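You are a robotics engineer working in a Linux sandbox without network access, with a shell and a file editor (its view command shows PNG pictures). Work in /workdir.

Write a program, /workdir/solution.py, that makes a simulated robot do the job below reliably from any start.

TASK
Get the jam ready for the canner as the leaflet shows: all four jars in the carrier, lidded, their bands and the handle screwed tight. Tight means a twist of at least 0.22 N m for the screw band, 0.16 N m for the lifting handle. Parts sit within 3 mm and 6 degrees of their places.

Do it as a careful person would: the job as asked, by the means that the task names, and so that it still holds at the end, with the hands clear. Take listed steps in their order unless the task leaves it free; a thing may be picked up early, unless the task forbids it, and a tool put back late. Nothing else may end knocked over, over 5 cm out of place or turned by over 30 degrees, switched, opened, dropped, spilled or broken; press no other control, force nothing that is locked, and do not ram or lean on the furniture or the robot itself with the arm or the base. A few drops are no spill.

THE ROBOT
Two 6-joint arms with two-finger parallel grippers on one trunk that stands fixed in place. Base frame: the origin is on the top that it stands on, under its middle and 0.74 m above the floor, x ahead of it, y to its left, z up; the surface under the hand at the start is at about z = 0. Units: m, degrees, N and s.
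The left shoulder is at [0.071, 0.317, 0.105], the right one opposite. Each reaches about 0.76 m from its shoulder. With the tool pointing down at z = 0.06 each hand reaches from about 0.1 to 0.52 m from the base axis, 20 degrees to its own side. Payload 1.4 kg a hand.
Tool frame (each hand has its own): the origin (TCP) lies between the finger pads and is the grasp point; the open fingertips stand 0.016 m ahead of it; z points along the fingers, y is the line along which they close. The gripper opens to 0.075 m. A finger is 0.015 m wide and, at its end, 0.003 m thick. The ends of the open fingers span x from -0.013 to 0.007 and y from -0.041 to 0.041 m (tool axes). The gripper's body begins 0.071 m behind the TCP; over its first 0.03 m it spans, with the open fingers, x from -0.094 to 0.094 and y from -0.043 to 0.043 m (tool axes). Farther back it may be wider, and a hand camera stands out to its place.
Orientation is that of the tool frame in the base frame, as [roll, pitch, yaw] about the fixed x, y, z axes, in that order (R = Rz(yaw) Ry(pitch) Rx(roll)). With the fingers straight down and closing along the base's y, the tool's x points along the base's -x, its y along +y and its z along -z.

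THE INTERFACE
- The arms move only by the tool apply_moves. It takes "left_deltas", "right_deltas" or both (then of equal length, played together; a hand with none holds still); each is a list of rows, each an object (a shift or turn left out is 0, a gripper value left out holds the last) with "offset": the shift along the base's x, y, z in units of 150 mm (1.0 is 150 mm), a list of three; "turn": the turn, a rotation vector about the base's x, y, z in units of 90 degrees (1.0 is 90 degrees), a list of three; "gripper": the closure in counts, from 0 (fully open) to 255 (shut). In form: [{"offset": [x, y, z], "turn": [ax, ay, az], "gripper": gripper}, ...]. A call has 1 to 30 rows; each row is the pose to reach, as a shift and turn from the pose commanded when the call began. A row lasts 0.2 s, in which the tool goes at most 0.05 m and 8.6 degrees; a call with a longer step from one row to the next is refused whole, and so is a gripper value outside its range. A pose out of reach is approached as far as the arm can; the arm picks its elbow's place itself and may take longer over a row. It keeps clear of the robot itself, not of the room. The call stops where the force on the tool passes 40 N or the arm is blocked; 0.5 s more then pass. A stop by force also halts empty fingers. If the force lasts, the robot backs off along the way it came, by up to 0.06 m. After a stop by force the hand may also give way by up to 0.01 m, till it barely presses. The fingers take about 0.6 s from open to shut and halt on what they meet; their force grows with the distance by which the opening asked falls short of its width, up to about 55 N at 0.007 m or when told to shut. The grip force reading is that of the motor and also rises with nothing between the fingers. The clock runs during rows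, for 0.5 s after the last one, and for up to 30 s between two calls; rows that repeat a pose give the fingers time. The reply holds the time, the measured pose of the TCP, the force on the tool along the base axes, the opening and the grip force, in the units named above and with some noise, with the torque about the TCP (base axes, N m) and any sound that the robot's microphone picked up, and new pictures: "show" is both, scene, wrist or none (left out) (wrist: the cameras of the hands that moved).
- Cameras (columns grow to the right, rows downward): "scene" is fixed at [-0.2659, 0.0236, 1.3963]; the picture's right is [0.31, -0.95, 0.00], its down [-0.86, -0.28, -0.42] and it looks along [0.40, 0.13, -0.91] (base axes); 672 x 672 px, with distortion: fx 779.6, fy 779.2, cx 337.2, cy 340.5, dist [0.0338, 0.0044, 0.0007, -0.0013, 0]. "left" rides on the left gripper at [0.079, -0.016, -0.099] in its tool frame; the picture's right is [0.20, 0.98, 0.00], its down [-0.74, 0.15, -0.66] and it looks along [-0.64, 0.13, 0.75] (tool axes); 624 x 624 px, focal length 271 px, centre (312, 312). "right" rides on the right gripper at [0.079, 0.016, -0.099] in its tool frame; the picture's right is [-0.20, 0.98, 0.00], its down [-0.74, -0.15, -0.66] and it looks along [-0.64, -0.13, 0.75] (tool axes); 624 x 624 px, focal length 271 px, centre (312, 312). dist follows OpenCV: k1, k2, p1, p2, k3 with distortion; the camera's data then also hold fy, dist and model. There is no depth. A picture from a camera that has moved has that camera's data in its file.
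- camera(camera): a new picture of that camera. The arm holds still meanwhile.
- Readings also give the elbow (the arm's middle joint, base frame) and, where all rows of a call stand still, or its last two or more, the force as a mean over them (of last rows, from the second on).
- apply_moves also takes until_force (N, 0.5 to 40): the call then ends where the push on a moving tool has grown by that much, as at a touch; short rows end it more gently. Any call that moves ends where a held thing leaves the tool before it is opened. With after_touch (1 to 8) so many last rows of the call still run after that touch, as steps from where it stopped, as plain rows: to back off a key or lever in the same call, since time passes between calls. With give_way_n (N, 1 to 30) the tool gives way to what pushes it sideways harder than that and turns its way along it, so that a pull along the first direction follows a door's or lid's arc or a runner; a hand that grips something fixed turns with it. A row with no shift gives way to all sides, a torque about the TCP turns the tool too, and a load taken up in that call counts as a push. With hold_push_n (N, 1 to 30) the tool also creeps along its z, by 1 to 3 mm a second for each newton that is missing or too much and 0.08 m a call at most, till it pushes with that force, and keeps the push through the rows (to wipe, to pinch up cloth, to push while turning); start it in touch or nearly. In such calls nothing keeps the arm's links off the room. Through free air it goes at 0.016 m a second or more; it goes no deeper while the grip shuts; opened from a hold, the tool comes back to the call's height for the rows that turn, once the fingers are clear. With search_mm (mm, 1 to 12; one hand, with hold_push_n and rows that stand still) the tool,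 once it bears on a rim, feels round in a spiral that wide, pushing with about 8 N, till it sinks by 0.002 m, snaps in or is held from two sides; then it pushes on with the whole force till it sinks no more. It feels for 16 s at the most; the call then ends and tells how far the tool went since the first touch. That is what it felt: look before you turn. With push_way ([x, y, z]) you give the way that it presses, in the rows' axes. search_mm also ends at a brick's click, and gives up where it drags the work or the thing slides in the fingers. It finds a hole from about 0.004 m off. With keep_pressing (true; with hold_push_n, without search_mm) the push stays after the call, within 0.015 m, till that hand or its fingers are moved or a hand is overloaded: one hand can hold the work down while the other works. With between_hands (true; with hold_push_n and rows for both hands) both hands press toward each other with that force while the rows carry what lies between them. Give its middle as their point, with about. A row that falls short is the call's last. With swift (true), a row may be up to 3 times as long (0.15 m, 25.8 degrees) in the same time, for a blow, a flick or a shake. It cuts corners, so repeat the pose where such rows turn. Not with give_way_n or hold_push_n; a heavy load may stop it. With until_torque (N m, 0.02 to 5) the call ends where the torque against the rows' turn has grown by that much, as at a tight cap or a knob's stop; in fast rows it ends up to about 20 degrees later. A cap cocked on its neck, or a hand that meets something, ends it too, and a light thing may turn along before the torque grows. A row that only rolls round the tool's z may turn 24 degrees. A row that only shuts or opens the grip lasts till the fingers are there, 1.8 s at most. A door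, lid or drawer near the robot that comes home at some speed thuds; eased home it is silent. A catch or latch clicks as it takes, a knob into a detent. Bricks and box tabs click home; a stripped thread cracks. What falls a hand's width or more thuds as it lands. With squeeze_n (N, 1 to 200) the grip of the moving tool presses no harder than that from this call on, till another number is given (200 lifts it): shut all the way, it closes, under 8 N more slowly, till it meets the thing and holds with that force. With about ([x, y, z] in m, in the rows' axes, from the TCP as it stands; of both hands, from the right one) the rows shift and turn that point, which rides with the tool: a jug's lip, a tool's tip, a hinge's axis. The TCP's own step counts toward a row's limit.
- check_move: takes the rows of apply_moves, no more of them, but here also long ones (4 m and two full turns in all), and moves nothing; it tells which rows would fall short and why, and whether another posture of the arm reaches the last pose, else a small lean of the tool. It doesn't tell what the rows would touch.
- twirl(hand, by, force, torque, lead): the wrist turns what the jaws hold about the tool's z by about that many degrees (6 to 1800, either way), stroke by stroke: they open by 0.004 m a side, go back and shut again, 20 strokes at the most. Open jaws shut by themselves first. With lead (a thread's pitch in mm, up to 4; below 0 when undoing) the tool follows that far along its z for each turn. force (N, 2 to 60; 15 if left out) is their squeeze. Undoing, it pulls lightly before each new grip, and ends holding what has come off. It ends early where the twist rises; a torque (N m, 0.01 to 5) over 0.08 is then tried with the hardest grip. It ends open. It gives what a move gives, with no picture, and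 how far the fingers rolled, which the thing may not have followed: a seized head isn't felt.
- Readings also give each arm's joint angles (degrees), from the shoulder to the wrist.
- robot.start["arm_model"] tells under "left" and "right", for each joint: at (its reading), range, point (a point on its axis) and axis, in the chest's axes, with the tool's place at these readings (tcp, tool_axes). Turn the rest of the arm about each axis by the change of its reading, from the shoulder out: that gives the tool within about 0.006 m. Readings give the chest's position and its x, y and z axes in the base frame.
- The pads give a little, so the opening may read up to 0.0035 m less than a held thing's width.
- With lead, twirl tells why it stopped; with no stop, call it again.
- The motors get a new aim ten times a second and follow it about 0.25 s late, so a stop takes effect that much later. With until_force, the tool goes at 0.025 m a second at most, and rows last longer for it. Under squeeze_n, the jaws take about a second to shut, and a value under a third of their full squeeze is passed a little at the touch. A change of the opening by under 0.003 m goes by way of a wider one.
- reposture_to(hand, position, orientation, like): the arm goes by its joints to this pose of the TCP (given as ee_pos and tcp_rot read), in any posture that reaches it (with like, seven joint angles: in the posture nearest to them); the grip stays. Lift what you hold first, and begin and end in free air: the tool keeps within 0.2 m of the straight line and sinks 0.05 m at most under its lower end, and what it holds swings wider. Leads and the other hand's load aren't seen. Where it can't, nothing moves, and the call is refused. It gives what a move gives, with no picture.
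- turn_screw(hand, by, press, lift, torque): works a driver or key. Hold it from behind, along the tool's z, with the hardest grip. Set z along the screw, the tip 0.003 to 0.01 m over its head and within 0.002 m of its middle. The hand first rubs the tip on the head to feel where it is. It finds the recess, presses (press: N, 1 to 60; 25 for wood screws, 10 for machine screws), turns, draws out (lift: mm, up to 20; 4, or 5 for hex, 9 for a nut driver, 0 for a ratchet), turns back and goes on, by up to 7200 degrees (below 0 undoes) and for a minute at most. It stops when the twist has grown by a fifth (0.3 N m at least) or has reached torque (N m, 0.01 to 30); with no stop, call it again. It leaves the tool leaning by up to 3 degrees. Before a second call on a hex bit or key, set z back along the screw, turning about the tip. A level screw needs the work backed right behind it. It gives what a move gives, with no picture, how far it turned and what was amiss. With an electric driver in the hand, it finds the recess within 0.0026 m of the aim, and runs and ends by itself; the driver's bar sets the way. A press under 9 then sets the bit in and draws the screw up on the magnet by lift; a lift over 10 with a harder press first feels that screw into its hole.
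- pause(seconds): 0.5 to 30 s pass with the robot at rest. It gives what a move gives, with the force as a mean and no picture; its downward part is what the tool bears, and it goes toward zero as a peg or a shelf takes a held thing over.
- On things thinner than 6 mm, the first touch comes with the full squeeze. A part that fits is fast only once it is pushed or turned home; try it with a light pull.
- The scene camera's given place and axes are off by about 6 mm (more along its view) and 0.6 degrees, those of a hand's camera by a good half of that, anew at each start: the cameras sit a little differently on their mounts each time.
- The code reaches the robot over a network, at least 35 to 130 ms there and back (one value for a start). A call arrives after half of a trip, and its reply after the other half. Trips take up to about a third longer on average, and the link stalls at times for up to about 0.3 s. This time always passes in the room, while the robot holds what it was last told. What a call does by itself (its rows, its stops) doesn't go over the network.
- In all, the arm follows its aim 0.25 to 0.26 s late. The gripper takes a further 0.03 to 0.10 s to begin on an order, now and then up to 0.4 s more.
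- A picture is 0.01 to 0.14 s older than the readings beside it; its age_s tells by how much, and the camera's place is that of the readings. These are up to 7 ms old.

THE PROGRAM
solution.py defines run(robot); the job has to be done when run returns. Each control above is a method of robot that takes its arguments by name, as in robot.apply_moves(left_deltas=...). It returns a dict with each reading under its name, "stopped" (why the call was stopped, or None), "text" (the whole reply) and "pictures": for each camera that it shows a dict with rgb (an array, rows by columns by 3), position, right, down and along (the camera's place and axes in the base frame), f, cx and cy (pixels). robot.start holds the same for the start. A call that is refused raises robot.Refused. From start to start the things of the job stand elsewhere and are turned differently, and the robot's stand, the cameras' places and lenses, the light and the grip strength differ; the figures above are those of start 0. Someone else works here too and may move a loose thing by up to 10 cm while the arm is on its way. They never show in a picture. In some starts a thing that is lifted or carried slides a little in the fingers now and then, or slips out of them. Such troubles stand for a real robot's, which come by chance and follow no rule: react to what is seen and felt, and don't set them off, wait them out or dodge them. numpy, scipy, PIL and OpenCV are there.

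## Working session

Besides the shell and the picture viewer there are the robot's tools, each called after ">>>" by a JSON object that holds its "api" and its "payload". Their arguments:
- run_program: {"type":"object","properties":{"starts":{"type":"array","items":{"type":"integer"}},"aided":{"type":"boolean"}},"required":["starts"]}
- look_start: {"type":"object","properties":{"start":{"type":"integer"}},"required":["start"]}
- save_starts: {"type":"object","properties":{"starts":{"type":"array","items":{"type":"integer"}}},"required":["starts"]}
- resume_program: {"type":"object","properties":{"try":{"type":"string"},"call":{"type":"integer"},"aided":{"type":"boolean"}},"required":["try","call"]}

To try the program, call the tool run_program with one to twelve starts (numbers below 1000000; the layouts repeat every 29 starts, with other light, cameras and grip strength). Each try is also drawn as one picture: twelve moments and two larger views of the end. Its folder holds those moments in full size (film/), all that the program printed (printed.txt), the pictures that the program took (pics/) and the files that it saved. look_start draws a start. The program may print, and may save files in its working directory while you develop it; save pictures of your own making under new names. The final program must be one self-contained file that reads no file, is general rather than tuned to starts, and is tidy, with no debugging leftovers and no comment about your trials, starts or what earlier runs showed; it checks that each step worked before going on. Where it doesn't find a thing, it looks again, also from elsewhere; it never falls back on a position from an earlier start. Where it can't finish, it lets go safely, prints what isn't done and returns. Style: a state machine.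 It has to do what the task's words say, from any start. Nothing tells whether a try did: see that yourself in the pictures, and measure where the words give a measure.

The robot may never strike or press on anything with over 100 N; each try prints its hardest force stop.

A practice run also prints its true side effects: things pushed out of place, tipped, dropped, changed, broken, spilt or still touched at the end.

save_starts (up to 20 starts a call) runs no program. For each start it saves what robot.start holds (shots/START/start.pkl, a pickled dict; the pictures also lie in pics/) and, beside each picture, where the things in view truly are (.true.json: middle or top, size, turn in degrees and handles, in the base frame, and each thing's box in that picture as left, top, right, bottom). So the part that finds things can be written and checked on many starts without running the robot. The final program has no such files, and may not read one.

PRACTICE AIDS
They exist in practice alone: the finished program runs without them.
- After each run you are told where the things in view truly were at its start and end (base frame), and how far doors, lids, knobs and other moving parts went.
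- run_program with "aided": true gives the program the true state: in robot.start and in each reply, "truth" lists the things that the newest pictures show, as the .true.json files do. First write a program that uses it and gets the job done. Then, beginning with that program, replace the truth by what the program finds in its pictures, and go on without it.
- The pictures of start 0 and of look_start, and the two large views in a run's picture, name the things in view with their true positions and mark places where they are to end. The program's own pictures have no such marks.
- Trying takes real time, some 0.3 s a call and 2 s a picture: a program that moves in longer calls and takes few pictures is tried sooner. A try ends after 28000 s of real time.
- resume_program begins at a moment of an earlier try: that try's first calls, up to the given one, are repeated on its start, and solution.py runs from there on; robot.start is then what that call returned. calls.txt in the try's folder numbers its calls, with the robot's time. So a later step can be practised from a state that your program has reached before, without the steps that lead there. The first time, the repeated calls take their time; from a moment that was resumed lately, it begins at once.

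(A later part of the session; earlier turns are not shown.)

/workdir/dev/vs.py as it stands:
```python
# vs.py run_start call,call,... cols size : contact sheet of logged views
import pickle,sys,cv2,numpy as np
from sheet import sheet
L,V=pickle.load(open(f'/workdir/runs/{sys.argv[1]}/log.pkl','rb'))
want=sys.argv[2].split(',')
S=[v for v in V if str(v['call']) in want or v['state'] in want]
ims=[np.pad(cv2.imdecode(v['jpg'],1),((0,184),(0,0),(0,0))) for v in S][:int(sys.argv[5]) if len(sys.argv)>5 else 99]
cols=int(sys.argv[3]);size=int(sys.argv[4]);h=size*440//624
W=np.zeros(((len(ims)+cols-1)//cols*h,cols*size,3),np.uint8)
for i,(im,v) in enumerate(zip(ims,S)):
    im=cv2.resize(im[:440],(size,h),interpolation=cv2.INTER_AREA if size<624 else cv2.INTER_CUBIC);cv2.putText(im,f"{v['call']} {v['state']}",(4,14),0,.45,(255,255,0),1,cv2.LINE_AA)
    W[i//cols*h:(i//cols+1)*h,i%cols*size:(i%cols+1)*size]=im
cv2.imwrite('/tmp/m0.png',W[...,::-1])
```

```bash
cd /workdir && grep -v "settle" runs/032_start77/out.txt | cut -c1-700 | sed -n '151,260p'
```

```text
[386 1029s] regrip turned 180 w 0.0502 
[390 1041s] screw turned 360 w 0.0502 [180 19/2 M-0.05 z-3] [360 18/0 M0.08 z-6]
[390 1041s] tug None
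[393 1048s] regrip turned 360 w 0.0502 
    text 401 ['taken']
[402 1059s] tighten turned 420 w 0.0502 [360 19/11 M-0.02 z-6] [370 24/21 M0.13 z-9] [380 28/21 M0.10 z-9] [390 27/22 M0.12 z-9] [400 28/21 M0.10 z-9] [410 25/21 M0.10 z-7] [420 22/21 M0.13 z-7] yaw -172.0 below -32.0 diff 220.0 car (array([ 281., -189.]), 107.0) jar (array([-0. ,  0.3,  5. ]), 1) gaps [  1.5   2.2   0.7 -25.2  14.3  -8.3]
[405 1064s] regrip turned 420 w 0.0502 
    text 413 ['taken']
[414 1075s] tighten turned 480 w 0.0502 [420 19/12 M0.02 z-7] [430 23/21 M0.09 z-9] [440 28/20 M0.08 z-9] [450 25/22 M0.10 z-9] [460 27/21 M0.24 z-9] [470 23/22 M0.32 z-9] [480 25/21 M0.36 z-7] yaw 129.0 below -47.0 diff 176.0 car (array([ 281., -189.]), 107.0) jar (array([-0. ,  1.3,  5. ]), 1) gaps [  1.4   2.5   0.6 -25.   14.1  -9.8]
[417 1081s] regrip turned 480 w 0.0499 
    text 422 ['taken']
[423 1088s] tighten turned 510 w 0.0499 [480 19/13 M-0.09 z-7] [490 23/21 M0.38 z-9] [500 29/21 M0.40 z-10] [510 26/21 M0.36 z-9] yaw 100.0 below -76.0 diff 176.0 car (array([ 281., -189.]), 107.0) jar (array([-0. ,  1.3,  5. ]), 0) gaps [  2.1   3.7   2.8 -11.8  21.3  -9.5]
[425 1090s] release 
[426 1093s] check share None measured (array([-0.8, -0.4,  0.3]), False) true (array([-1. ,  0.3, -0.5]), 0) yaw 96.0 below -80.0 diff 176.0
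[426 1093s] choose === band right lean 15 from [ 160.2 -667.8] r381 roll -50 to 1 [ 222.6 -157.8] r216 roll -50 stroke [ 90. -90.  10. -50.] 22 cost 0.3
!! approach: the band isn't where it was
[433 1116s] recover -> choose
[433 1116s] choose === band right lean 8 from [ 159.2 -668.5] r382 roll 0 to 1 [ 222.6 -157.6] r216 roll 0 stroke [ 90. -90.  20. -50.] 22 cost 0.2
[436 1126s] approach seen-true [ 0.5 -1.1 -0.5]
[445 1145s] grasp 
[446 1147s] lift w 0.0505 grip [-0.1  0.2  8.9] tilt [ 0.2 -0.1] sd [0.5 0.2 0.8] held True abs [ 0.2 -1.5  0.3] truetilt 0
[449 1159s] carry w 0.0505 grip [-0.2  0.1  8.8] tilt [ 0.2 -0.2] sd [0.4 0.1 0.7] held True REL [-0.2 -1.1  0.3] dots True car True truetilt 1
[455 1170s] place off [-0.9  0.1 -0. ] F [0.8 0.5 6.6] -> engage
[457 1176s] engage turned 0 w 0.0499 
[461 1188s] screw turned 180 w 0.0499 [0 18/1 M-0.10 z-1] [180 19/2 M0.05 z-3]
[461 1188s] tug None
[465 1198s] regrip turned 180 w 0.0499 
[469 1210s] screw turned 360 w 0.0499 [180 20/1 M-0.05 z-4] [360 19/2 M0.07 z-6]
[469 1210s] tug None
[472 1216s] regrip turned 360 w 0.0505 
    text 481 ['taken']
[482 1228s] tighten turned 430 w 0.0505 [360 17/12 M0.01 z-6] [370 25/21 M0.09 z-10] [380 26/22 M0.09 z-11] [390 27/22 M0.04 z-9] [400 29/22 M0.08 z-9] [410 23/20 M0.12 z-9] [420 25/22 M0.08 z-9] [430 24/21 M0.12 z-7] yaw 142.0 below 87.0 diff 55.0 car (array([ 280., -188.]), 106.0) jar (array([-0.3,  1. ,  5. ]), 1) gaps [  1.4   2.9   0.5 -25.4  13.8  -7.6]
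[485 1234s] regrip turned 430 w 0.0499 
    text 494 ['taken']
[495 1246s] tighten turned 500 w 0.0502 [430 19/12 M-0.09 z-8] [440 24/21 M0.05 z-11] [450 28/22 M0.04 z-11] [460 28/23 M0.13 z-10] [470 24/20 M0.30 z-10] [480 25/22 M0.31 z-8] [490 24/21 M0.27 z-8] [500 22/20 M0.28 z-8] yaw 71.0 below 49.0 diff 22.0 car (array([ 282., -181.]), 103.0) jar (array([-0.,  1.,  5.]), 1) gaps [  1.2   2.4   0.6 -25.4  13.1  -8.7]
!! regrip: the jaws didn't close on the band
[498 1252s] recover -> tug
[498 1252s] tug None
!! regrip: the jaws didn't close on the band
[501 1256s] recover -> tug
[501 1256s] tug None
!! regrip: the jaws didn't close on the band
[504 1259s] recover -> tug
[504 1259s] tug None
!! regrip: the jaws didn't close on the band
[507 1262s] recover -> tug
[507 1262s] tug None
!! regrip: the jaws didn't close on the band
[510 1266s] recover -> tug
[510 1266s] tug None
!! regrip: the jaws didn't close on the band
[513 1270s] recover -> tug
[513 1270s] tug None
!! regrip: the jaws didn't close on the band
[516 1273s] recover -> tug
[516 1273s] tug None
!! regrip: the jaws didn't close on the band
[521 1280s] recover -> choose
[521 1280s] choose === handle right lean 22 from [  71.2 -111.6] r189 roll -40 to 0 [ 280.9 -188.7] r247 roll -10 stroke [ 80. -80.  80. -10.] 0 cost -0.3
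[524 1293s] approach seen-true [-1.4 -0.7  0. ]
[526 1297s] grasp 
[527 1299s] lift w 0.0304 grip [4.8 0.  5.4] tilt [-0.1  0.7] sd [1.  0.3 2. ] held True abs [-5.7 -4.9  9.4] truetilt 1
!! carry: the carrier isn't seen where it was
[531 1314s] recover -> carry
[532 1319s] carry w 0.0307 grip [-1.  -0.5 19.5] tilt [0.1 5.6] sd [0.6 0.1 1. ] held False REL [ 51.2  34.1 -16.6] dots False car False truetilt 42
[538 1329s] place off [-11.9  -5.8  -7.3] F [0.8 0.8 0.7] -> engage
[540 1335s] engage turned 0 w 0.0304 
[544 1346s] screw turned 160 w 0.0304 [0 1/0 M0.00 z-26] [160 -2/3 M0.08 z-43]
!! tug: the handle's thread hasn't caught
[547 1355s] recover -> carry
[548 1359s] carry w 0.0304 grip [-1.  -0.5 19.6] tilt [0.3 6.6] sd [0.6 0.1 0.9] held False REL [ 52.4  32.6 -16.5] dots False car False truetilt 41
[554 1369s] place off [-12.5  -4.9  -8.8] F [ 0.9 -0.6  0.9] -> engage
[556 1374s] engage turned 0 w 0.0304 
[560 1386s] screw turned 160 w 0.0304 [0 1/1 M-0.03 z-27] [160 -2/4 M0.07 z-43]
!! tug: the handle's thread hasn't caught
[563 1394s] recover -> carry
[564 1399s] carry w 0.0304 grip [ 0.1 -0.5 18. ] tilt [0.5 7.3] sd [0.5 0.1 0.9] held False REL [ 50.1  32.3 -15.4] dots False car False truetilt 41
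[570 1410s] place off [-10.3  -3.3  -8.1] F [1.3 0.5 0.5] -> engage
[572 1415s] engage turned 0 w 0.0304 
[576 1426s] screw turned 160 w 0.0304 [0 1/1 M-0.07 z-28] [160 -2/2 M0.11 z-45]
!! tug: the handle's thread hasn't caught
[579 1435s] recover -> carry
[580 1439s] carry w 0.0304 grip [-0.5 -0.4 18.9] tilt [0.6 5.6] sd [0.5 0.1 0.9] held False REL [ 55.1  34.1 -15.3] dots False car False truetilt 40
[586 1450s] place off [-13.4  -4.4  -7.6] F [-0.3 -0.1  0.1] -> engage
[588 1455s] engage turned 0 w 0.0304 
[592 1466s] screw turned 160 w 0.0304 [0 1/1 M-0.06 z-28] [160 -3/3 M0.09 z-45]
!! tug: the handle's thread hasn't caught
[595 1475s] recover -> carry
[596 1479s] carry w 0.0304 grip [ 0.4 -0.4 17.7] tilt [0.8 6.6] sd [0.5 0.1 0.8] held False REL [ 50.9  32.3 -15.3] dots False car False truetilt 41
[602 1490s] place off [-13.2  -5.   -9.8] F [ 1.2  1.7 -0.4] -> engage
[604 1495s] engage turned 0 w 0.0304 
[608 1506s] screw turned 160 w 0.0304 [0 1/1 M-0.02 z-30] [160 -1/3 M0.10 z-47]
!! tug: the handle's thread hasn't caught
[611 1515s] recover -> carry
[612 1520s] carry w 0.0304 grip [ 0.1 -0.4 18.1] tilt [1.  7.3] sd [0.5 0.1 0.8] held False REL [ 53.   32.9 -14.4] dots False car False truetilt 39
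[619 1532s] place off [-10.2  -6.8  -7.3] F [0.6 0.7 1. ] -> engage
[621 1538s] engage turned 0 w 0.0304 
[625 1549s] screw turned 160 w 0.0304 [0 0/1 M-0.02 z-27] [160 -1/3 M0.04 z-45]
!! tug: the handle's thread hasn't caught
[628 1558s] recover -> carry
[629 1562s] carry w 0.0304 grip [ 0.4 -0.4 17.8] tilt [1.2 7.6] sd [0.5 0.1 0.9] held False REL [ 53.1  31.1 -14.3] dots False car False truetilt 39
[638 1579s] place off [-11.   -4.1  -9.1] F [0.6 1.4 0.1] -> engage
[640 1584s] engage turned 0 w 0.0304 
[644 1595s] screw turned 160 w 0.0304 [0 0/1 M-0.02 z-28] [160 -1/3 M0.09 z-45]
!! tug: the handle's thread hasn't caught
[646 1599s] recover -> carry
!! carry: no clear route for the right arm
[647 1602s] recover -> carry
!! carry: no clear route for the right arm
[648 1604s] recover -> carry
```

View /workdir/runs/032_start77/film.png

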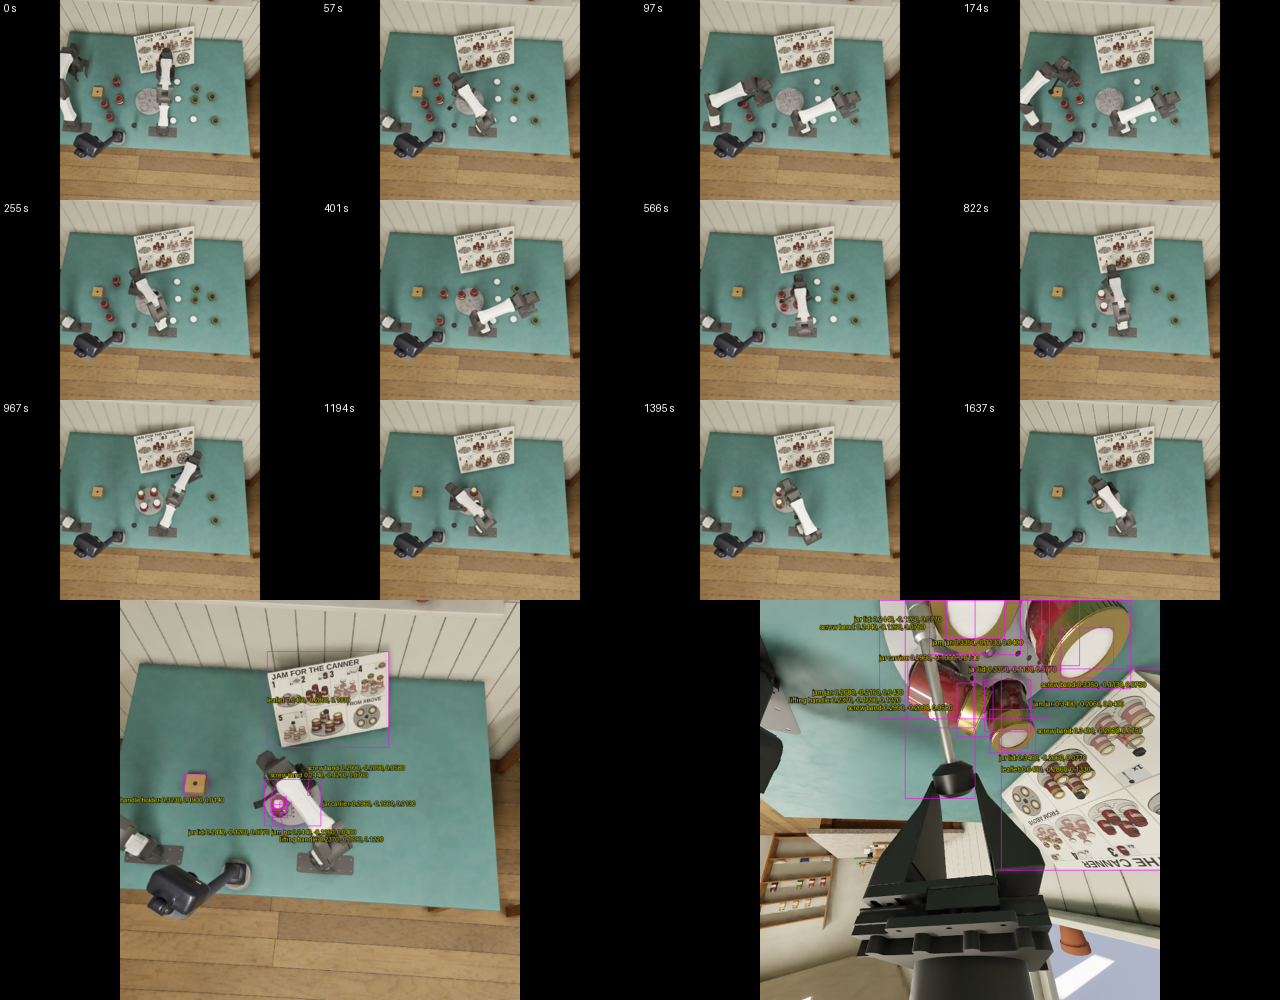

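```bash
cd /workdir/dev && cat /tmp/q.py; python /tmp/q.py 032_start77 484 531; python vs.py 032_start77 449,520,521,523,524,527,529,530,531,532 4 400
```

```text
import sys,pickle;import numpy as np
np.set_printoptions(precision=1,suppress=True,linewidth=200)
exec(open('/workdir/dev/s/a_geom.py').read())
run,lo,hi=sys.argv[1],int(sys.argv[2]),int(sys.argv[3])
L,V=pickle.load(open(f'/workdir/runs/{run}/log.pkl','rb'))
for c,(n,k,o) in enumerate(L,1):
    if lo<=c<=hi:
        h=k.get('hand') or next((x.split('_')[0] for x in k if x.endswith('_deltas')),None)
        if not h: continue
        b=np.array([.06,.3*(1 if h=='left' else -1),0]);R=Rotation.from_euler('xyz',o[h+'_tcp_rot'],degrees=True).as_matrix();p=np.array(o[h+'_ee_pos']);q=inverse(b,p,R)
        print(c,n,h,len(k.get(h+'_deltas',[])),'p',p*1e3,'r%.0f'%(span(p-b)*1e3),'q',deg(q),'m %.1f'%margin(q),'w',o[h+'_grip_width'],'F',o[h+'_ft_force'],o['stopped'] or '')
484 apply_moves right 12 p [ 219.3 -156.8   88.1] r214 q [ 42.7  -9.7 120.9  61.5   3.5  17.2] m 26.5 w 0.0698 F [-1.4, -0.6, -1.7] 
485 apply_moves right 2 p [ 219.3 -157.    88.1] r214 q [ 42.8  -9.6 120.9  61.6   3.4  17.6] m 26.4 w 0.0499 F [0.3, -0.6, -0.1] 
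486 apply_moves right 5 p [ 213.3 -158.    86.6] r209 q [ 43.  -10.2 121.8  61.9   4.4  17.6] m 26.1 w 0.0499 F [11.7, -3.9, 19.0] 
487 apply_moves right 3 p [ 211.6 -156.2   83.2] r209 q [ 42.   -9.2 121.8  61.5   4.5   9.9] m 26.5 w 0.0499 F [14.2, -14.9, 23.7] 
488 apply_moves right 3 p [ 212.3 -154.    82.9] r211 q [ 41.2 -10.3 122.8  59.8   3.5   0.9] m 28.2 w 0.0502 F [14.2, -16.2, 27.9] 
489 apply_moves right 3 p [ 214.7 -151.4   84.1] r215 q [ 40.3  -9.7 122.   60.    2.6  -7.6] m 28.0 w 0.0502 F [9.4, -20.7, 27.5] 
490 apply_moves right 3 p [ 215.5 -150.1   85.2] r216 q [ 39.7 -10.  122.1  59.9   1.3 -15.8] m 28.1 w 0.0502 F [6.3, -18.5, 24.2] 
491 apply_moves right 3 p [ 216.7 -148.7   86.5] r218 q [ 38.9 -10.3 122.   60.2   0.3 -25.1] m 27.8 w 0.0502 F [3.3, -21.8, 25.0] 
492 apply_moves right 3 p [ 218.1 -147.8   86.8] r219 q [ 38.1 -10.4 122.   60.7  -0.9 -34.5] m 27.3 w 0.0502 F [-1.7, -20.5, 23.5] 
493 apply_moves right 3 p [ 219.4 -146.6   87.2] r221 q [ 37.6 -10.4 121.9  61.5  -2.1 -43.8] m 26.5 w 0.0502 F [-4.0, -20.0, 22.0] 
495 apply_moves right 5 p [ 242.4 -117.    97.3] r258 q [ 37.4 -10.5 120.6  55.    0.5 -48.8] m 33.0 w 0.0502 F [1.3, 4.9, -1.9] 
496 apply_moves right 1 p [ 229.3 -145.5   93.8] r229 q [ 37.  -10.8 120.6  61.5  -3.7 -47.4] m 26.5 w 0.0701 F [0.4, 2.6, 1.0] 
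497 apply_moves right 12 p [ 220.1 -156.    89.4] r215 q [ 42.6  -9.8 120.8  61.5   3.6  17.3] m 26.5 w 0.0701 F [-0.7, -1.1, -1.1] 
498 apply_moves right 2 p [ 219.2 -155.8   89.8] r215 q [ 42.7  -9.9 120.8  61.7   4.   17.9] m 26.3 w 0.0428 F [0.9, 1.0, 1.1] 
499 apply_moves right 1 p [ 219.2 -155.9   89.8] r215 q [ 42.6 -10.  120.8  61.7   4.   17.9] m 26.3 w 0.0698 F [0.5, 0.1, 0.2] 
500 apply_moves right 1 p [ 221.7 -157.1   88.7] r216 q [ 42.5  -9.9 121.   61.2   3.4  18.1] m 26.8 w 0.0698 F [0.5, 1.5, 1.1] 
501 apply_moves right 2 p [ 221.4 -159.4   89.2] r214 q [ 42.7 -10.  121.   61.6   2.7  18.2] m 26.4 w 0.0 F [0.5, 0.3, -0.7] 
502 apply_moves right 1 p [ 221.2 -159.2   89.2] r214 q [ 42.7 -10.  121.   61.6   2.7  18.2] m 26.4 w 0.0694 F [0.9, -0.2, 0.8] 
503 apply_moves right 1 p [ 221.4 -157.2   88.4] r216 q [ 42.5 -10.  121.2  61.1   3.4  18.2] m 26.9 w 0.0694 F [-0.1, 2.1, 0.4] 
504 apply_moves right 2 p [ 220.7 -159.    88.8] r214 q [ 42.7 -10.1 121.1  61.5   2.9  18.2] m 26.5 w 0.0 F [-0.4, -0.3, -0.2] 
505 apply_moves right 1 p [ 220.7 -159.1   88.8] r214 q [ 42.7 -10.1 121.2  61.5   2.9  18.2] m 26.5 w 0.0701 F [0.1, 0.0, 0.6] 
506 apply_moves right 1 p [ 221.2 -157.6   88.6] r215 q [ 42.3 -10.1 121.1  61.2   3.7  18.5] m 26.8 w 0.0701 F [-1.2, -0.1, -0.7] 
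507 apply_moves right 2 p [ 220.7 -159.2   89. ] r214 q [ 42.6 -10.2 121.2  61.5   3.1  18.5] m 26.5 w 0.0 F [0.6, 0.2, 0.4] 
508 apply_moves right 1 p [ 220.6 -159.2   89. ] r214 q [ 42.6 -10.2 121.2  61.5   3.1  18.4] m 26.5 w 0.0701 F [0.9, 0.2, -0.3] 
509 apply_moves right 1 p [ 221.9 -157.2   88.8] r216 q [ 42.3 -10.2 121.2  61.    3.7  18.6] m 27.0 w 0.0701 F [-0.6, 0.0, 0.6] 
510 apply_moves right 2 p [ 221.  -158.8   89.1] r214 q [ 42.5 -10.3 121.2  61.4   3.2  18.5] m 26.6 w 0.0 F [0.0, -0.1, -0.7] 
511 apply_moves right 1 p [ 221.  -158.9   89.1] r214 q [ 42.5 -10.2 121.1  61.5   3.2  18.5] m 26.5 w 0.0694 F [-0.5, 0.3, 0.3] 
512 apply_moves right 1 p [ 221.9 -157.7   88.9] r216 q [ 42.2 -10.2 121.2  61.1   3.7  18.7] m 26.9 w 0.0694 F [-0.7, -0.7, 0.0] 
513 apply_moves right 2 p [ 222.1 -160.1   89.2] r214 q [ 42.4 -10.2 121.1  61.5   2.8  18.6] m 26.5 w 0.0 F [0.2, -0.8, -0.3] 
514 apply_moves right 1 p [ 221.7 -159.7   89.2] r214 q [ 42.5 -10.2 121.1  61.5   2.9  18.7] m 26.5 w 0.0701 F [0.0, 0.4, 0.3] 
515 apply_moves right 1 p [ 222.1 -158.    89.1] r216 q [ 42.3 -10.2 121.1  61.2   3.4  18.6] m 26.8 w 0.0701 F [0.1, -0.2, 0.4] 
516 apply_moves right 2 p [ 221.9 -159.3   89.1] r214 q [ 42.4 -10.2 121.2  61.3   3.1  18.7] m 26.7 w 0.0 F [0.3, 0.2, 0.4] 
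517 apply_moves right 1 p [ 221.8 -159.2   89.1] r214 q [ 42.4 -10.2 121.2  61.3   3.1  18.7] m 26.7 w 0.0701 F [0.3, 1.4, 0.4] 
518 apply_moves right 1 p [ 222.4 -157.6   89. ] r216 q [ 42.3 -10.3 121.2  61.    3.5  18.5] m 27.0 w 0.0701 F [-0.4, -0.6, 0.8] 
519 apply_moves right 2 p [ 221.9 -159.2   89.2] r215 q [ 42.4 -10.2 121.1  61.4   3.   18.6] m 26.6 w 0.0 F [0.0, -0.2, 0.5] 
520 apply_moves right 1 p [ 221.9 -159.2   89.2] r215 q [ 42.4 -10.2 121.1  61.4   3.   18.6] m 26.6 w 0.0694 F [0.4, 0.3, -0.8] 
521 apply_moves right 9 p [ 220.3 -161.   129.2] r212 q [ 42.  -10.4 112.2  71.3   3.5  18.9] m 16.7 w 0.0694 F [0.3, 0.4, -2.1] 
522 apply_moves right 1 p [ 220.2 -160.8  129.7] r212 q [ 42.  -10.4 112.1  71.4   3.5  18.8] m 16.6 w 0.0502 F [-0.3, -0.7, -1.7] 
523 apply_moves right 20 p [  71.1 -114.   194.5] r186 q [ 89.8 -24.3 107.1  80.3 -13.5 -41.4] m 7.7 w 0.0502 F [1.9, 0.8, 2.2] 
524 apply_moves right 7 p [  68.1 -111.7  154.7] r188 q [ 90.9 -26.6 117.8  71.8 -13.9 -42.5] m 16.2 w 0.0502 F [1.7, 0.7, 1.9] 
525 apply_moves right 7 p [  67.5 -111.8  122.3] r188 q [ 90.8 -27.9 125.9  64.8 -13.6 -42.5] m 23.2 w 0.0502 F [-1.3, 1.3, 1.8] 
526 apply_moves right 2 p [  67.3 -111.5  122.3] r189 q [ 91.  -27.9 125.9  64.8 -13.8 -42.5] m 23.2 w 0.031 F [0.3, -0.3, 0.2] 
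527 apply_moves right 8 p [  67.9 -113.3  134.5] r187 q [ 90.9 -27.1 122.5  68.2 -13.8 -42.4] m 19.8 w 0.0304 F [-0.1, -1.2, -2.0] 
528 apply_moves right 22 p [ 302.2 -179.5  205.8] r271 q [ 27.4 -16.3 102.3  63.6  -4.2 -10. ] m 24.4 w 0.0307 F [2.4, -1.3, 7.5] 
529 apply_moves right 7 p [ 284.5 -181.6  163.8] r254 q [ 27.7 -16.1 110.2  61.9  -2.7 -10.9] m 26.1 w 0.0307 F [1.4, 0.3, 0.4] 
530 apply_moves right 8 p [ 282.4 -182.1  176.7] r252 q [ 28.9 -14.8 106.   66.1  -4.5 -11.4] m 21.9 w 0.0307 F [-0.6, -1.8, -2.6] 
531 apply_moves right 22 p [ 205.9 -212.8  223. ] r170 q [ 29.7 -26.6 101.5  83.6   1.4   0.6] m 4.4 w 0.0307 F [0.6, 1.8, 0.0] 
```

View /tmp/m0.png

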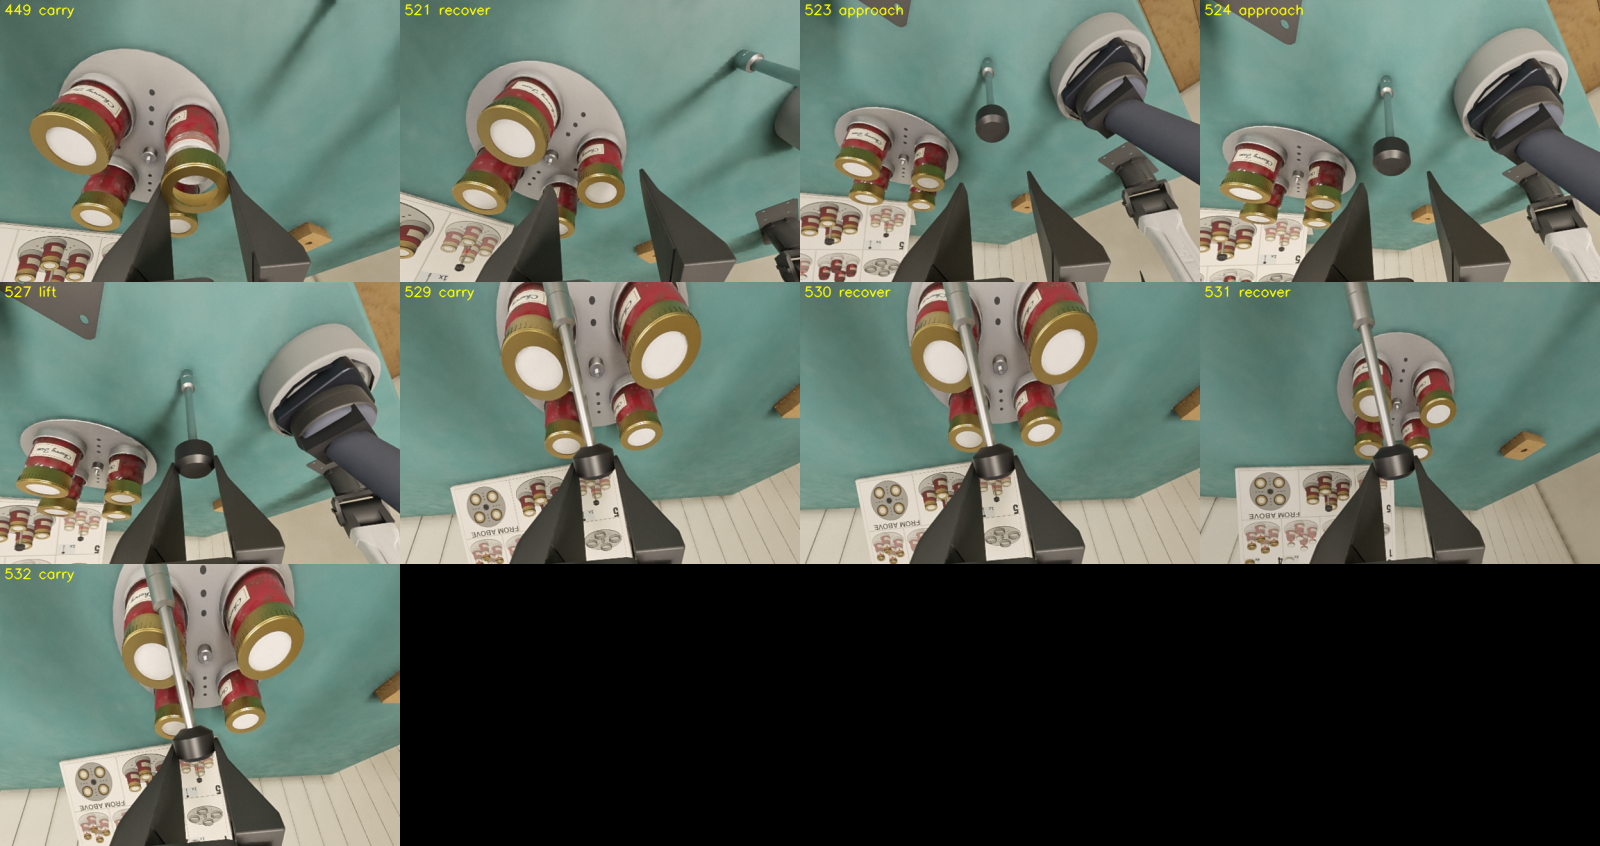

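```bash
cd /workdir/dev; wc -l s/*; cat s/a_geom.py s/a2_kinds.py
```

```text
   58 s/a2_kinds.py
  138 s/a_geom.py
  188 s/b_arm.py
  201 s/c_view.py
  221 s/d_world.py
  313 s/e_plan.py
  381 s/f_job.py
 1500 total
"""Get the jam ready for the canner: jars into the carrier, lids on, bands and handle screwed tight.

The hand cameras find the parts and, on the carrier's pattern of dots, the errors of the arms.
A state machine then fetches one part after another, places it, screws it on and checks it.
Lengths are in metres, angles in radians, forces in newtons.
"""
from collections import Counter
from dataclasses import dataclass, field, replace
from itertools import product

import cv2
import numpy as np
from scipy.spatial.transform import Rotation

rad, deg, norm = np.radians, np.degrees, np.linalg.norm
UP = np.array([0.0, 0.0, 1.0])
DOWN = np.diag([-1.0, 1.0, -1.0])


# ---------------------------------------------------------------- geometry (single values or arrays of them)

def about(axis, angle):
    """The rotation about the base's x (0), y (1) or z (2)."""
    i, j = (axis + 1) % 3, (axis + 2) % 3
    matrix = np.zeros(np.shape(angle) + (3, 3))
    matrix[..., axis, axis] = 1
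    matrix[..., i, i] = matrix[..., j, j] = np.cos(angle)
    matrix[..., j, i], matrix[..., i, j] = np.sin(angle), -np.sin(angle)
    return matrix


def rot(vector):
    return Rotation.from_rotvec(np.array(vector, float)).as_matrix()


def rotvec(matrix):
    return Rotation.from_matrix(matrix).as_rotvec()


def undo(matrix):
    return np.swapaxes(matrix, -1, -2)


def apply(matrix, vector):
    return (matrix @ np.asarray(vector)[..., None])[..., 0]


def vector(x, y, z):
    return np.stack(np.broadcast_arrays(x, y, z), -1).astype(float)


def at(point, z):
    return vector(point[..., 0], point[..., 1], z)


def polar(radius, angle, z=0.0):
    return vector(radius * np.cos(angle), radius * np.sin(angle), z)


def bearing(point):
    return np.arctan2(point[..., 1], point[..., 0])


def span(point):
    return np.hypot(point[..., 0], point[..., 1])


def wrap(angle):
    return (angle + np.pi) % (2 * np.pi) - np.pi


def attitude(heading, lean):
    """Tool axes with a level line of closing, the fingers leaning toward the heading."""
    return about(2, heading) @ about(1, -np.asarray(lean)) @ DOWN


def heading_and_lean(axes):
    heading = bearing(axes[..., 1]) - np.pi / 2
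    return heading, np.arctan2((axes[..., 2] * polar(1, heading)).sum(-1), -axes[..., 2, 2])


# ---------------------------------------------------------------- the arms' build

LOW, HIGH = rad([-148, -88, 2, -88, -88, -118]), rad([148, 118, 175, 88, 88, 118])
BACKLASH = rad([0.16, 0.05, 0.05, 0.05, 0.05, 0.05])
STIFFNESS = np.array([80.0, 80.0, 80.0, 10.0, 10.0, 10.0])
MOST_STRAIN = rad([8.3, 8.3, 8.3, 27.5, 27.5, 27.5])    # an aim farther beyond a joint's angle counts as a block
WRIST = np.array([0.044, 0.0, 0.1663])
FULL_OPENING = 0.075


def chain(base, q):
    """Shoulder, elbow, forearm's end, wrist and TCP, and the tool's axes, for joint angles q."""
    axes = about(2, q[..., 0])
    shoulder = base + axes @ [0.02, 0, 0.105]
    axes = axes @ about(1, q[..., 1])
    elbow = shoulder + axes[..., 2] * 0.264
    axes = axes @ about(1, q[..., 2] - np.pi / 2)
    forearm = elbow + axes @ [0.245, 0, 0.06]
    axes = axes @ about(1, q[..., 3] - np.pi / 2)
    wrist = forearm - axes[..., 2] * 0.074
    axes = axes @ about(0, q[..., 4]) @ about(2, q[..., 5]) @ DOWN
    return (shoulder, elbow, forearm, wrist, wrist + axes @ WRIST), axes


def forward(base, q):
    points, axes = chain(base, q)
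    return points[-1], axes


def inverse(base, position, axes):
    """Joint angles for a tool pose; where it is too far, those of the arm stretched out toward it."""
    wrist = position - axes @ WRIST - base
    swing = bearing(wrist)
    local = about(2, -swing) @ axes @ DOWN
    pitch = np.arctan2(local[..., 0, 2], local[..., 2, 2])
    out, up = span(wrist) - 0.02 + 0.074 * np.sin(pitch), wrist[..., 2] - 0.105 + 0.074 * np.cos(pitch)
    upper, lower = 0.264, np.hypot(0.245, 0.06)
    cosine = (out ** 2 + up ** 2 - upper ** 2 - lower ** 2) / (2 * upper * lower)
    bend = np.arccos(np.clip(cosine, -1, np.cos(rad(4))))
    shoulder = np.arctan2(out, up) - np.arctan2(lower * np.sin(bend), upper + lower * np.cos(bend))
    elbow = bend + np.arctan2(0.06, 0.245)
    return np.stack([swing, shoulder, elbow, np.pi + pitch - shoulder - elbow,
                     np.arcsin(np.clip(-local[..., 1, 2], -1, 1)), np.arctan2(local[..., 1, 0], local[..., 1, 1])], -1)


def friction_lag(base, q, way):
    """How far each joint trails an aim that goes that way; the shoulder lifts the harder the farther the arm is out."""
    _, elbow, _, wrist, _ = chain(base, q)[0]
    lifting = max(0.75 + 3.5 * (span(wrist - base) + span(elbow - base) / 2 - 0.3), 0.4)
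    return rad([0.27, lifting if way[1] < 0 else 0.66, 0.7, 0.65, 0.63, 0.63])


def margin(q):
    """Degrees left to the nearest joint limit or to a stretched elbow."""
    return deg(np.minimum(np.minimum(q - LOW, HIGH - q).min(-1), (q[..., 2] - rad(22)) / 2))


# ---------------------------------------------------------------- the things of the job

@dataclass(frozen=True)
class Thread:
    """How a part is screwed on."""
    pitch: float
    free_run: float     # the turn that ends shortly before it seats
    press: float        # while it runs freely
    firm_press: float   # for the last twist, when this press and ...
    side: float         # ... this push against the pocket's wall keep what is below from turning along
    tight: float        # how much the twist must rise over that of the free run


@dataclass(frozen=True)
class Kind:
    """A round thing. Heights count from its foot."""
    name: str
    rings: tuple            # (radius, height) of the circles that make its outline
    colour: str
    contrast: tuple         # weights of red, green and blue that set it, or each circle, off from what lies behind
    backdrop: tuple = ("table",)
    cover: float = 0        # the least share of its top that shows its colour
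    grip_height: float = 0  # where the pads take it ...
    pad: float = 0          # ... and with which part, counted from the TCP toward the fingertips
    squeeze: float = 0
    weight: float = 0
    entry: float = 0        # the height of its foot on the carrier where it begins to engage ...
    rest: float = 0         # ... where it comes to rest ...
    home: float = 0         # ... and where it is at the end
    thread: Thread = None

    @property
    def radius(self):
        return max(radius for radius, _ in self.rings)

    @property
    def height(self):
        return max(height for _, height in self.rings)


CARRIER = Kind("carrier", ((0.1045, 0.0017), (0.1045, 0.0037)), "grey", (1, -0.5, -0.5))
JAR = Kind("jar", ((0.0258, 0.002), (0.0267, 0.050), (0.0225, 0.070)), "red", (1, -1, 0), ("table", "wood"),
           cover=0.35, grip_height=0.044, pad=0.004, squeeze=30, weight=1.5, entry=0.022, rest=0.005, home=0.005)
LID = Kind("lid", ((0.022, 0.0078), (0.022, 0.0142)), "white", ((-0.25, 0.6, 0), (0.5, 0.2, 0)),
           cover=0.65, grip_height=0.012, pad=0.0125, squeeze=15, entry=0.075, rest=0.0695, home=0.0695)
BAND = Kind("band", ((0.0255, 0.0), (0.0258, 0.0195), (0.0245, 0.021)), "gold", (0.5, 0.5, -1),
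            cover=0.25, grip_height=0.013, pad=0.008, squeeze=20, entry=0.0845, rest=0.0705, home=0.065,
            thread=Thread(0.004, rad(430), press=20, firm_press=28, side=22, tight=0.2))
HANDLE = Kind("handle", ((0.016, 0.1075), (0.016, 0.1205), (0.013, 0.124)), "black", (0, -0.6, 0), ("table", "wood", "red"),
              cover=0.4, grip_height=0.113, pad=0.004, squeeze=30, entry=0.026, rest=0.022, home=0.018,
              thread=Thread(0.001, rad(1380), press=10, firm_press=14, side=0, tight=0.18))
PARTS = (JAR, LID, BAND, HANDLE)
RIMS = {LID: LID, BAND: replace(BAND, rings=((0.0258, 0.0185), (0.0254, 0.021)), contrast=(0.8, 0.1, -0.7))}   # as seen on a jar
POCKET_CIRCLE, POCKET_TOP, COLLAR_HEIGHT = 0.066, 0.022, 0.0258
DOTS = np.array([polar(radius, k * np.pi / 2, 0.005) for k in range(4) for radius in (0.040, 0.056, 0.072)])
LEAFLET_WIDTH, LEAFLET_HEIGHT, LEAFLET_LEAN = 0.42, 0.27, rad(22)
```

```bash
cd /workdir/dev; cat s/b_arm.py
```

```text
class Trouble(Exception):
    """A step didn't work."""


class NoRoute(Trouble):
    """An arm can't get to where it should go."""


class Belief:
    """An extended Kalman filter over the arms' errors and the places of things."""

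    def __init__(self):
        self.x, self.cov = np.zeros(0), np.zeros((0, 0))

    def add(self, values, sigmas):
        index = np.arange(len(self.x), len(self.x) + len(values))
        self.x = np.r_[self.x, values]
        self.cov = np.pad(self.cov, (0, len(values)))
        self.reset(index, values, sigmas)
        return index

    def reset(self, index, values, sigmas):
        self.x[index] = values
        self.cov[index, :] = self.cov[:, index] = 0
        self.loosen(index, sigmas)

    def loosen(self, index, sigmas):
        self.cov[index, index] += np.square(sigmas)

    def update(self, index, residual, gate=np.inf, play=0.0):
        """Fit residual(states), scaled to unit noise, unless that takes a step of over `gate` sigmas.

        With play, the states may have changed by that much since they were last fitted.
        """
        x, cov, probes = self.x, self.cov.copy(), np.vstack([np.zeros(len(self.x)), 1e-6 * np.eye(len(self.x))[index]])
        cov[index, index] += np.square(play)
        for _ in range(4):
            r = residual(x + probes)
            jac = (r[1:] - r[0]).T / 1e-6
            cross = cov[:, index] @ jac.T
            weight = np.linalg.inv(jac @ cross[index] + np.eye(len(jac)))
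            pull = weight @ (jac @ (x - self.x)[index] - r[0])
            x = self.x + cross @ pull
        if not pull @ jac @ (x - self.x)[index] <= gate ** 2:
            return False
        cov -= cross @ weight @ cross.T
        self.x, self.cov = x, (cov + cov.T) / 2
        return True


class Arm:
    """One arm: where it truly is, given its readings and their estimated errors, and how to move it."""

    def __init__(self, robot, name, belief):
        self.robot, self.name, self.belief = robot, name, belief
        self.side = 1 if name == "left" else -1
        self.base = np.array([0.06, 0.3 * self.side, 0.0])
        self.home = inverse(self.base, np.array([0.398, 0.295 * self.side, 0.12]), DOWN)
        self.other, self.q, self.slack, self.wrench = None, None, np.zeros(6), np.zeros(6)
        self.read(robot.start)
        self.aim, self.table_colour = self.q, np.float32([100, 139, 134])
        position, axes = forward(self.base, self.q)
        picture = robot.start["pictures"][name]
        self.mount = (axes.T @ (picture["position"] - position),
                      axes.T @ np.array([picture["right"], picture["down"], picture["along"]]).T)
        # Joint offsets, a shift of the whole arm, the camera's shift and turn on its mount, and the arm's sag as a tilt.
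        self.errors = belief.add(rad([0, 0.7, *[0] * 14, -0.8]),
                                 np.r_[rad([0.6, 0.6, 0.8, 2.5, 2.5, 4]), [0.003] * 6, rad([0.35] * 3), rad([0.3, 0.5])])
        # What these leave unexplained in the newest picture: a shift and a turn of the hand.
        self.jitter = belief.add(np.zeros(6), np.zeros(6))

    def read(self, reply):
        self.reading = {"position": reply[self.name + "_ee_pos"], "orientation": reply[self.name + "_tcp_rot"],
                        "like": reply[self.name + "_joint angles"]}
        axes = Rotation.from_euler("xyz", self.reading["orientation"], degrees=True).as_matrix()
        q = inverse(self.base, np.array(self.reading["position"]), axes)
        if self.q is not None:
            self.slack = np.clip(self.slack - (q - self.q) / 2, -BACKLASH, BACKLASH)
        self.q = q
        self.width = reply[self.name + "_grip_width"]
        self.force, self.moment = np.array(reply[self.name + "_ft_force"]), np.array(reply[self.name + "_moment"])
        return reply

    def footing(self, x=None):
        """The joints' offsets, and the tilt and shift of the whole arm. At home the tool is off by the shift's error alone."""
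        errors = (self.belief.x if x is None else x)[..., self.errors]
        tilt, home = about(0, errors[..., 15]) @ about(1, errors[..., 16]), forward(self.base, self.home + errors[..., :6])[0]
        return errors[..., :6], tilt, forward(self.base, self.home)[0] + errors[..., 6:9] - apply(tilt, home)

    def pose(self, q=None, x=None):
        offsets, tilt, shift = self.footing(x)
        position, axes = forward(self.base, (self.q + self.slack if q is None else q) + offsets)
        return apply(tilt, position) + shift, tilt @ axes

    def joints(self, position, axes):
        offsets, tilt, shift = self.footing()
        return inverse(self.base, (position - shift) @ tilt, tilt.T @ axes) - offsets

    def jacobian(self, q):
        position, axes = self.pose(q[..., None, :] + 1e-5 * np.vstack([np.zeros(6), np.eye(6)]))
        turns = (axes @ undo(axes[..., :1, :, :]))[..., [2, 0, 1], [1, 2, 0]]
        return undo(np.concatenate([position - position[..., :1, :], turns], -1)[..., 1:, :]) / 1e-5

    def strain(self, q, wrench):
        """How far beyond q the soft joints must aim for the tool to exert that force and torque."""
        return apply(undo(self.jacobian(q)), wrench) / STIFFNESS if wrench.any() else np.zeros(6)

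    def neutral(self):
        """The aim that keeps up the wrench and urges no joint on."""
        return self.q + self.strain(self.q, self.wrench)

    def play(self, aims, show="none", gripper=None, **options):
        """Send joint aims as rows of tool poses."""
        aims = np.clip(aims, LOW, HIGH)
        for first in range(0, len(aims), 22):
            part, (start, axes) = aims[first:first + 22], forward(self.base, self.aim)
            rows = [{"offset": ((p - start) / 0.15).tolist(), "turn": (rotvec(turn @ axes.T) / rad(90)).tolist()}
                    for p, turn in zip(*forward(self.base, part))]
            if gripper is not None:
                rows[-1]["gripper"] = gripper
            reply = self.read(self.robot.apply_moves(**{self.name + "_deltas": rows}, **options,
                                                     show=show if first + 22 >= len(aims) else "none"))
            self.aim = part[-1]
            if reply["stopped"] or "out of reach" in reply["text"]:
                for arm in (self, self.other):
                    arm.relax(reply)
                raise Trouble(f"the {self.name} arm was stopped: {reply['stopped'] or 'out of reach'}")
        return reply

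    def relax(self, reply):
        """Make the pose that the arm is in its aim; a stop does away with the aims of both arms."""
        self.read(reply)
        self.aim, self.wrench = self.q, np.zeros(6)
        self.read(self.robot.reposture_to(hand=self.name, **self.reading))

    def follow(self, path, wrench=None, hold=2, **options):
        """Go along joint angles, leading each joint by its friction and blending over to a new wrench."""
        if margin(path).min() < min(margin(self.q), 0) - 3:
            raise Trouble(f"out of the {self.name} arm's reach")
        wrench = self.wrench if wrench is None else np.asarray(wrench, float)
        lead = self.aim - self.neutral()
        way = np.clip(lead / friction_lag(self.base, self.q, lead), -1, 1)
        aims, last = [self.aim], self.q + self.slack
        for q, part in zip(path, np.arange(1, len(path) + 1) / len(path)):
            moved = abs(q - last) > rad(0.12)
            way, last = np.where(moved, np.sign(q - last), way), np.where(moved, q, last)
            aim = q + self.strain(q, self.wrench + part * (wrench - self.wrench))
            aim += way * (friction_lag(self.base, q, way) + BACKLASH)
            positions, axes = forward(self.base, np.array([aims[-1], aim]))
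            count = int(max(norm(positions[1] - positions[0]) / 0.045, norm(rotvec(axes[1] @ axes[0].T)) / rad(7.8))) + 1
            aims.extend(np.linspace(aims[-1], aim, count + 1)[1:])
        self.wrench = wrench
        return self.play(aims[1:] + aims[-1:] * hold, **options)

    def line(self, position, axes, step=0.015, rows=1, **options):
        start, turn = self.pose()
        twist = rotvec(axes @ turn.T)
        count = max(int(max(norm(position - start) / step, norm(twist) / rad(6))) + 1, rows)
        parts = np.arange(1, count + 1)[:, None] / count
        return self.follow(self.joints(start + parts * (position - start), rot(parts * twist) @ turn), **options)

    def settle(self, position, axes, within):
        """Nudge as few joints as will do till the tool is at this pose; sticking ones get a harder nudge."""
        extra = rad([0.19, 0.2, 0.1, 0.05, 0.02, 0.02])
        scale = 1 / np.r_[within, rad([1.0, 1.0, 4.0])]
        for _ in range(6):
            now, turn = self.pose()
            error = np.r_[position - now, rotvec(axes @ turn.T)] * scale
            if (abs(error) < [1, 1, 1, 1.5, 1.5, 1.5]).all():
                return
            before, jac = self.q, self.jacobian(self.q) * scale[:, None]
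            scatter = ((jac * rad([0.15, 0.3, 0.35, 0.2, 0.13, 0.15])) ** 2).sum(0)
            choices = np.array(list(product((False, True), repeat=6))[1:])
            steps = np.linalg.pinv(jac * choices[:, None]) @ error
            best = (((steps @ jac.T - error) ** 2).sum(1) + choices @ scatter).argmin()
            chosen, step = choices[best], steps[best] * choices[best]
            goal = self.neutral() + chosen * self.slack + step
            nudge = goal + np.sign(step) * (friction_lag(self.base, self.q, step) + extra)
            self.play([self.aim + part * (nudge - self.aim) for part in (0.5, 0.8, 1, 1, 1, 1)] + [goal])
            extra = extra + rad(0.2) * (abs(self.q - before) < 0.3 * abs(step))

    def open(self, width=FULL_OPENING):
        self.play([self.aim], gripper=round(255 * (1 - width / FULL_OPENING)))

    def shut(self, squeeze):
        self.play([self.neutral()] * 2, gripper=255, squeeze_n=squeeze)
```

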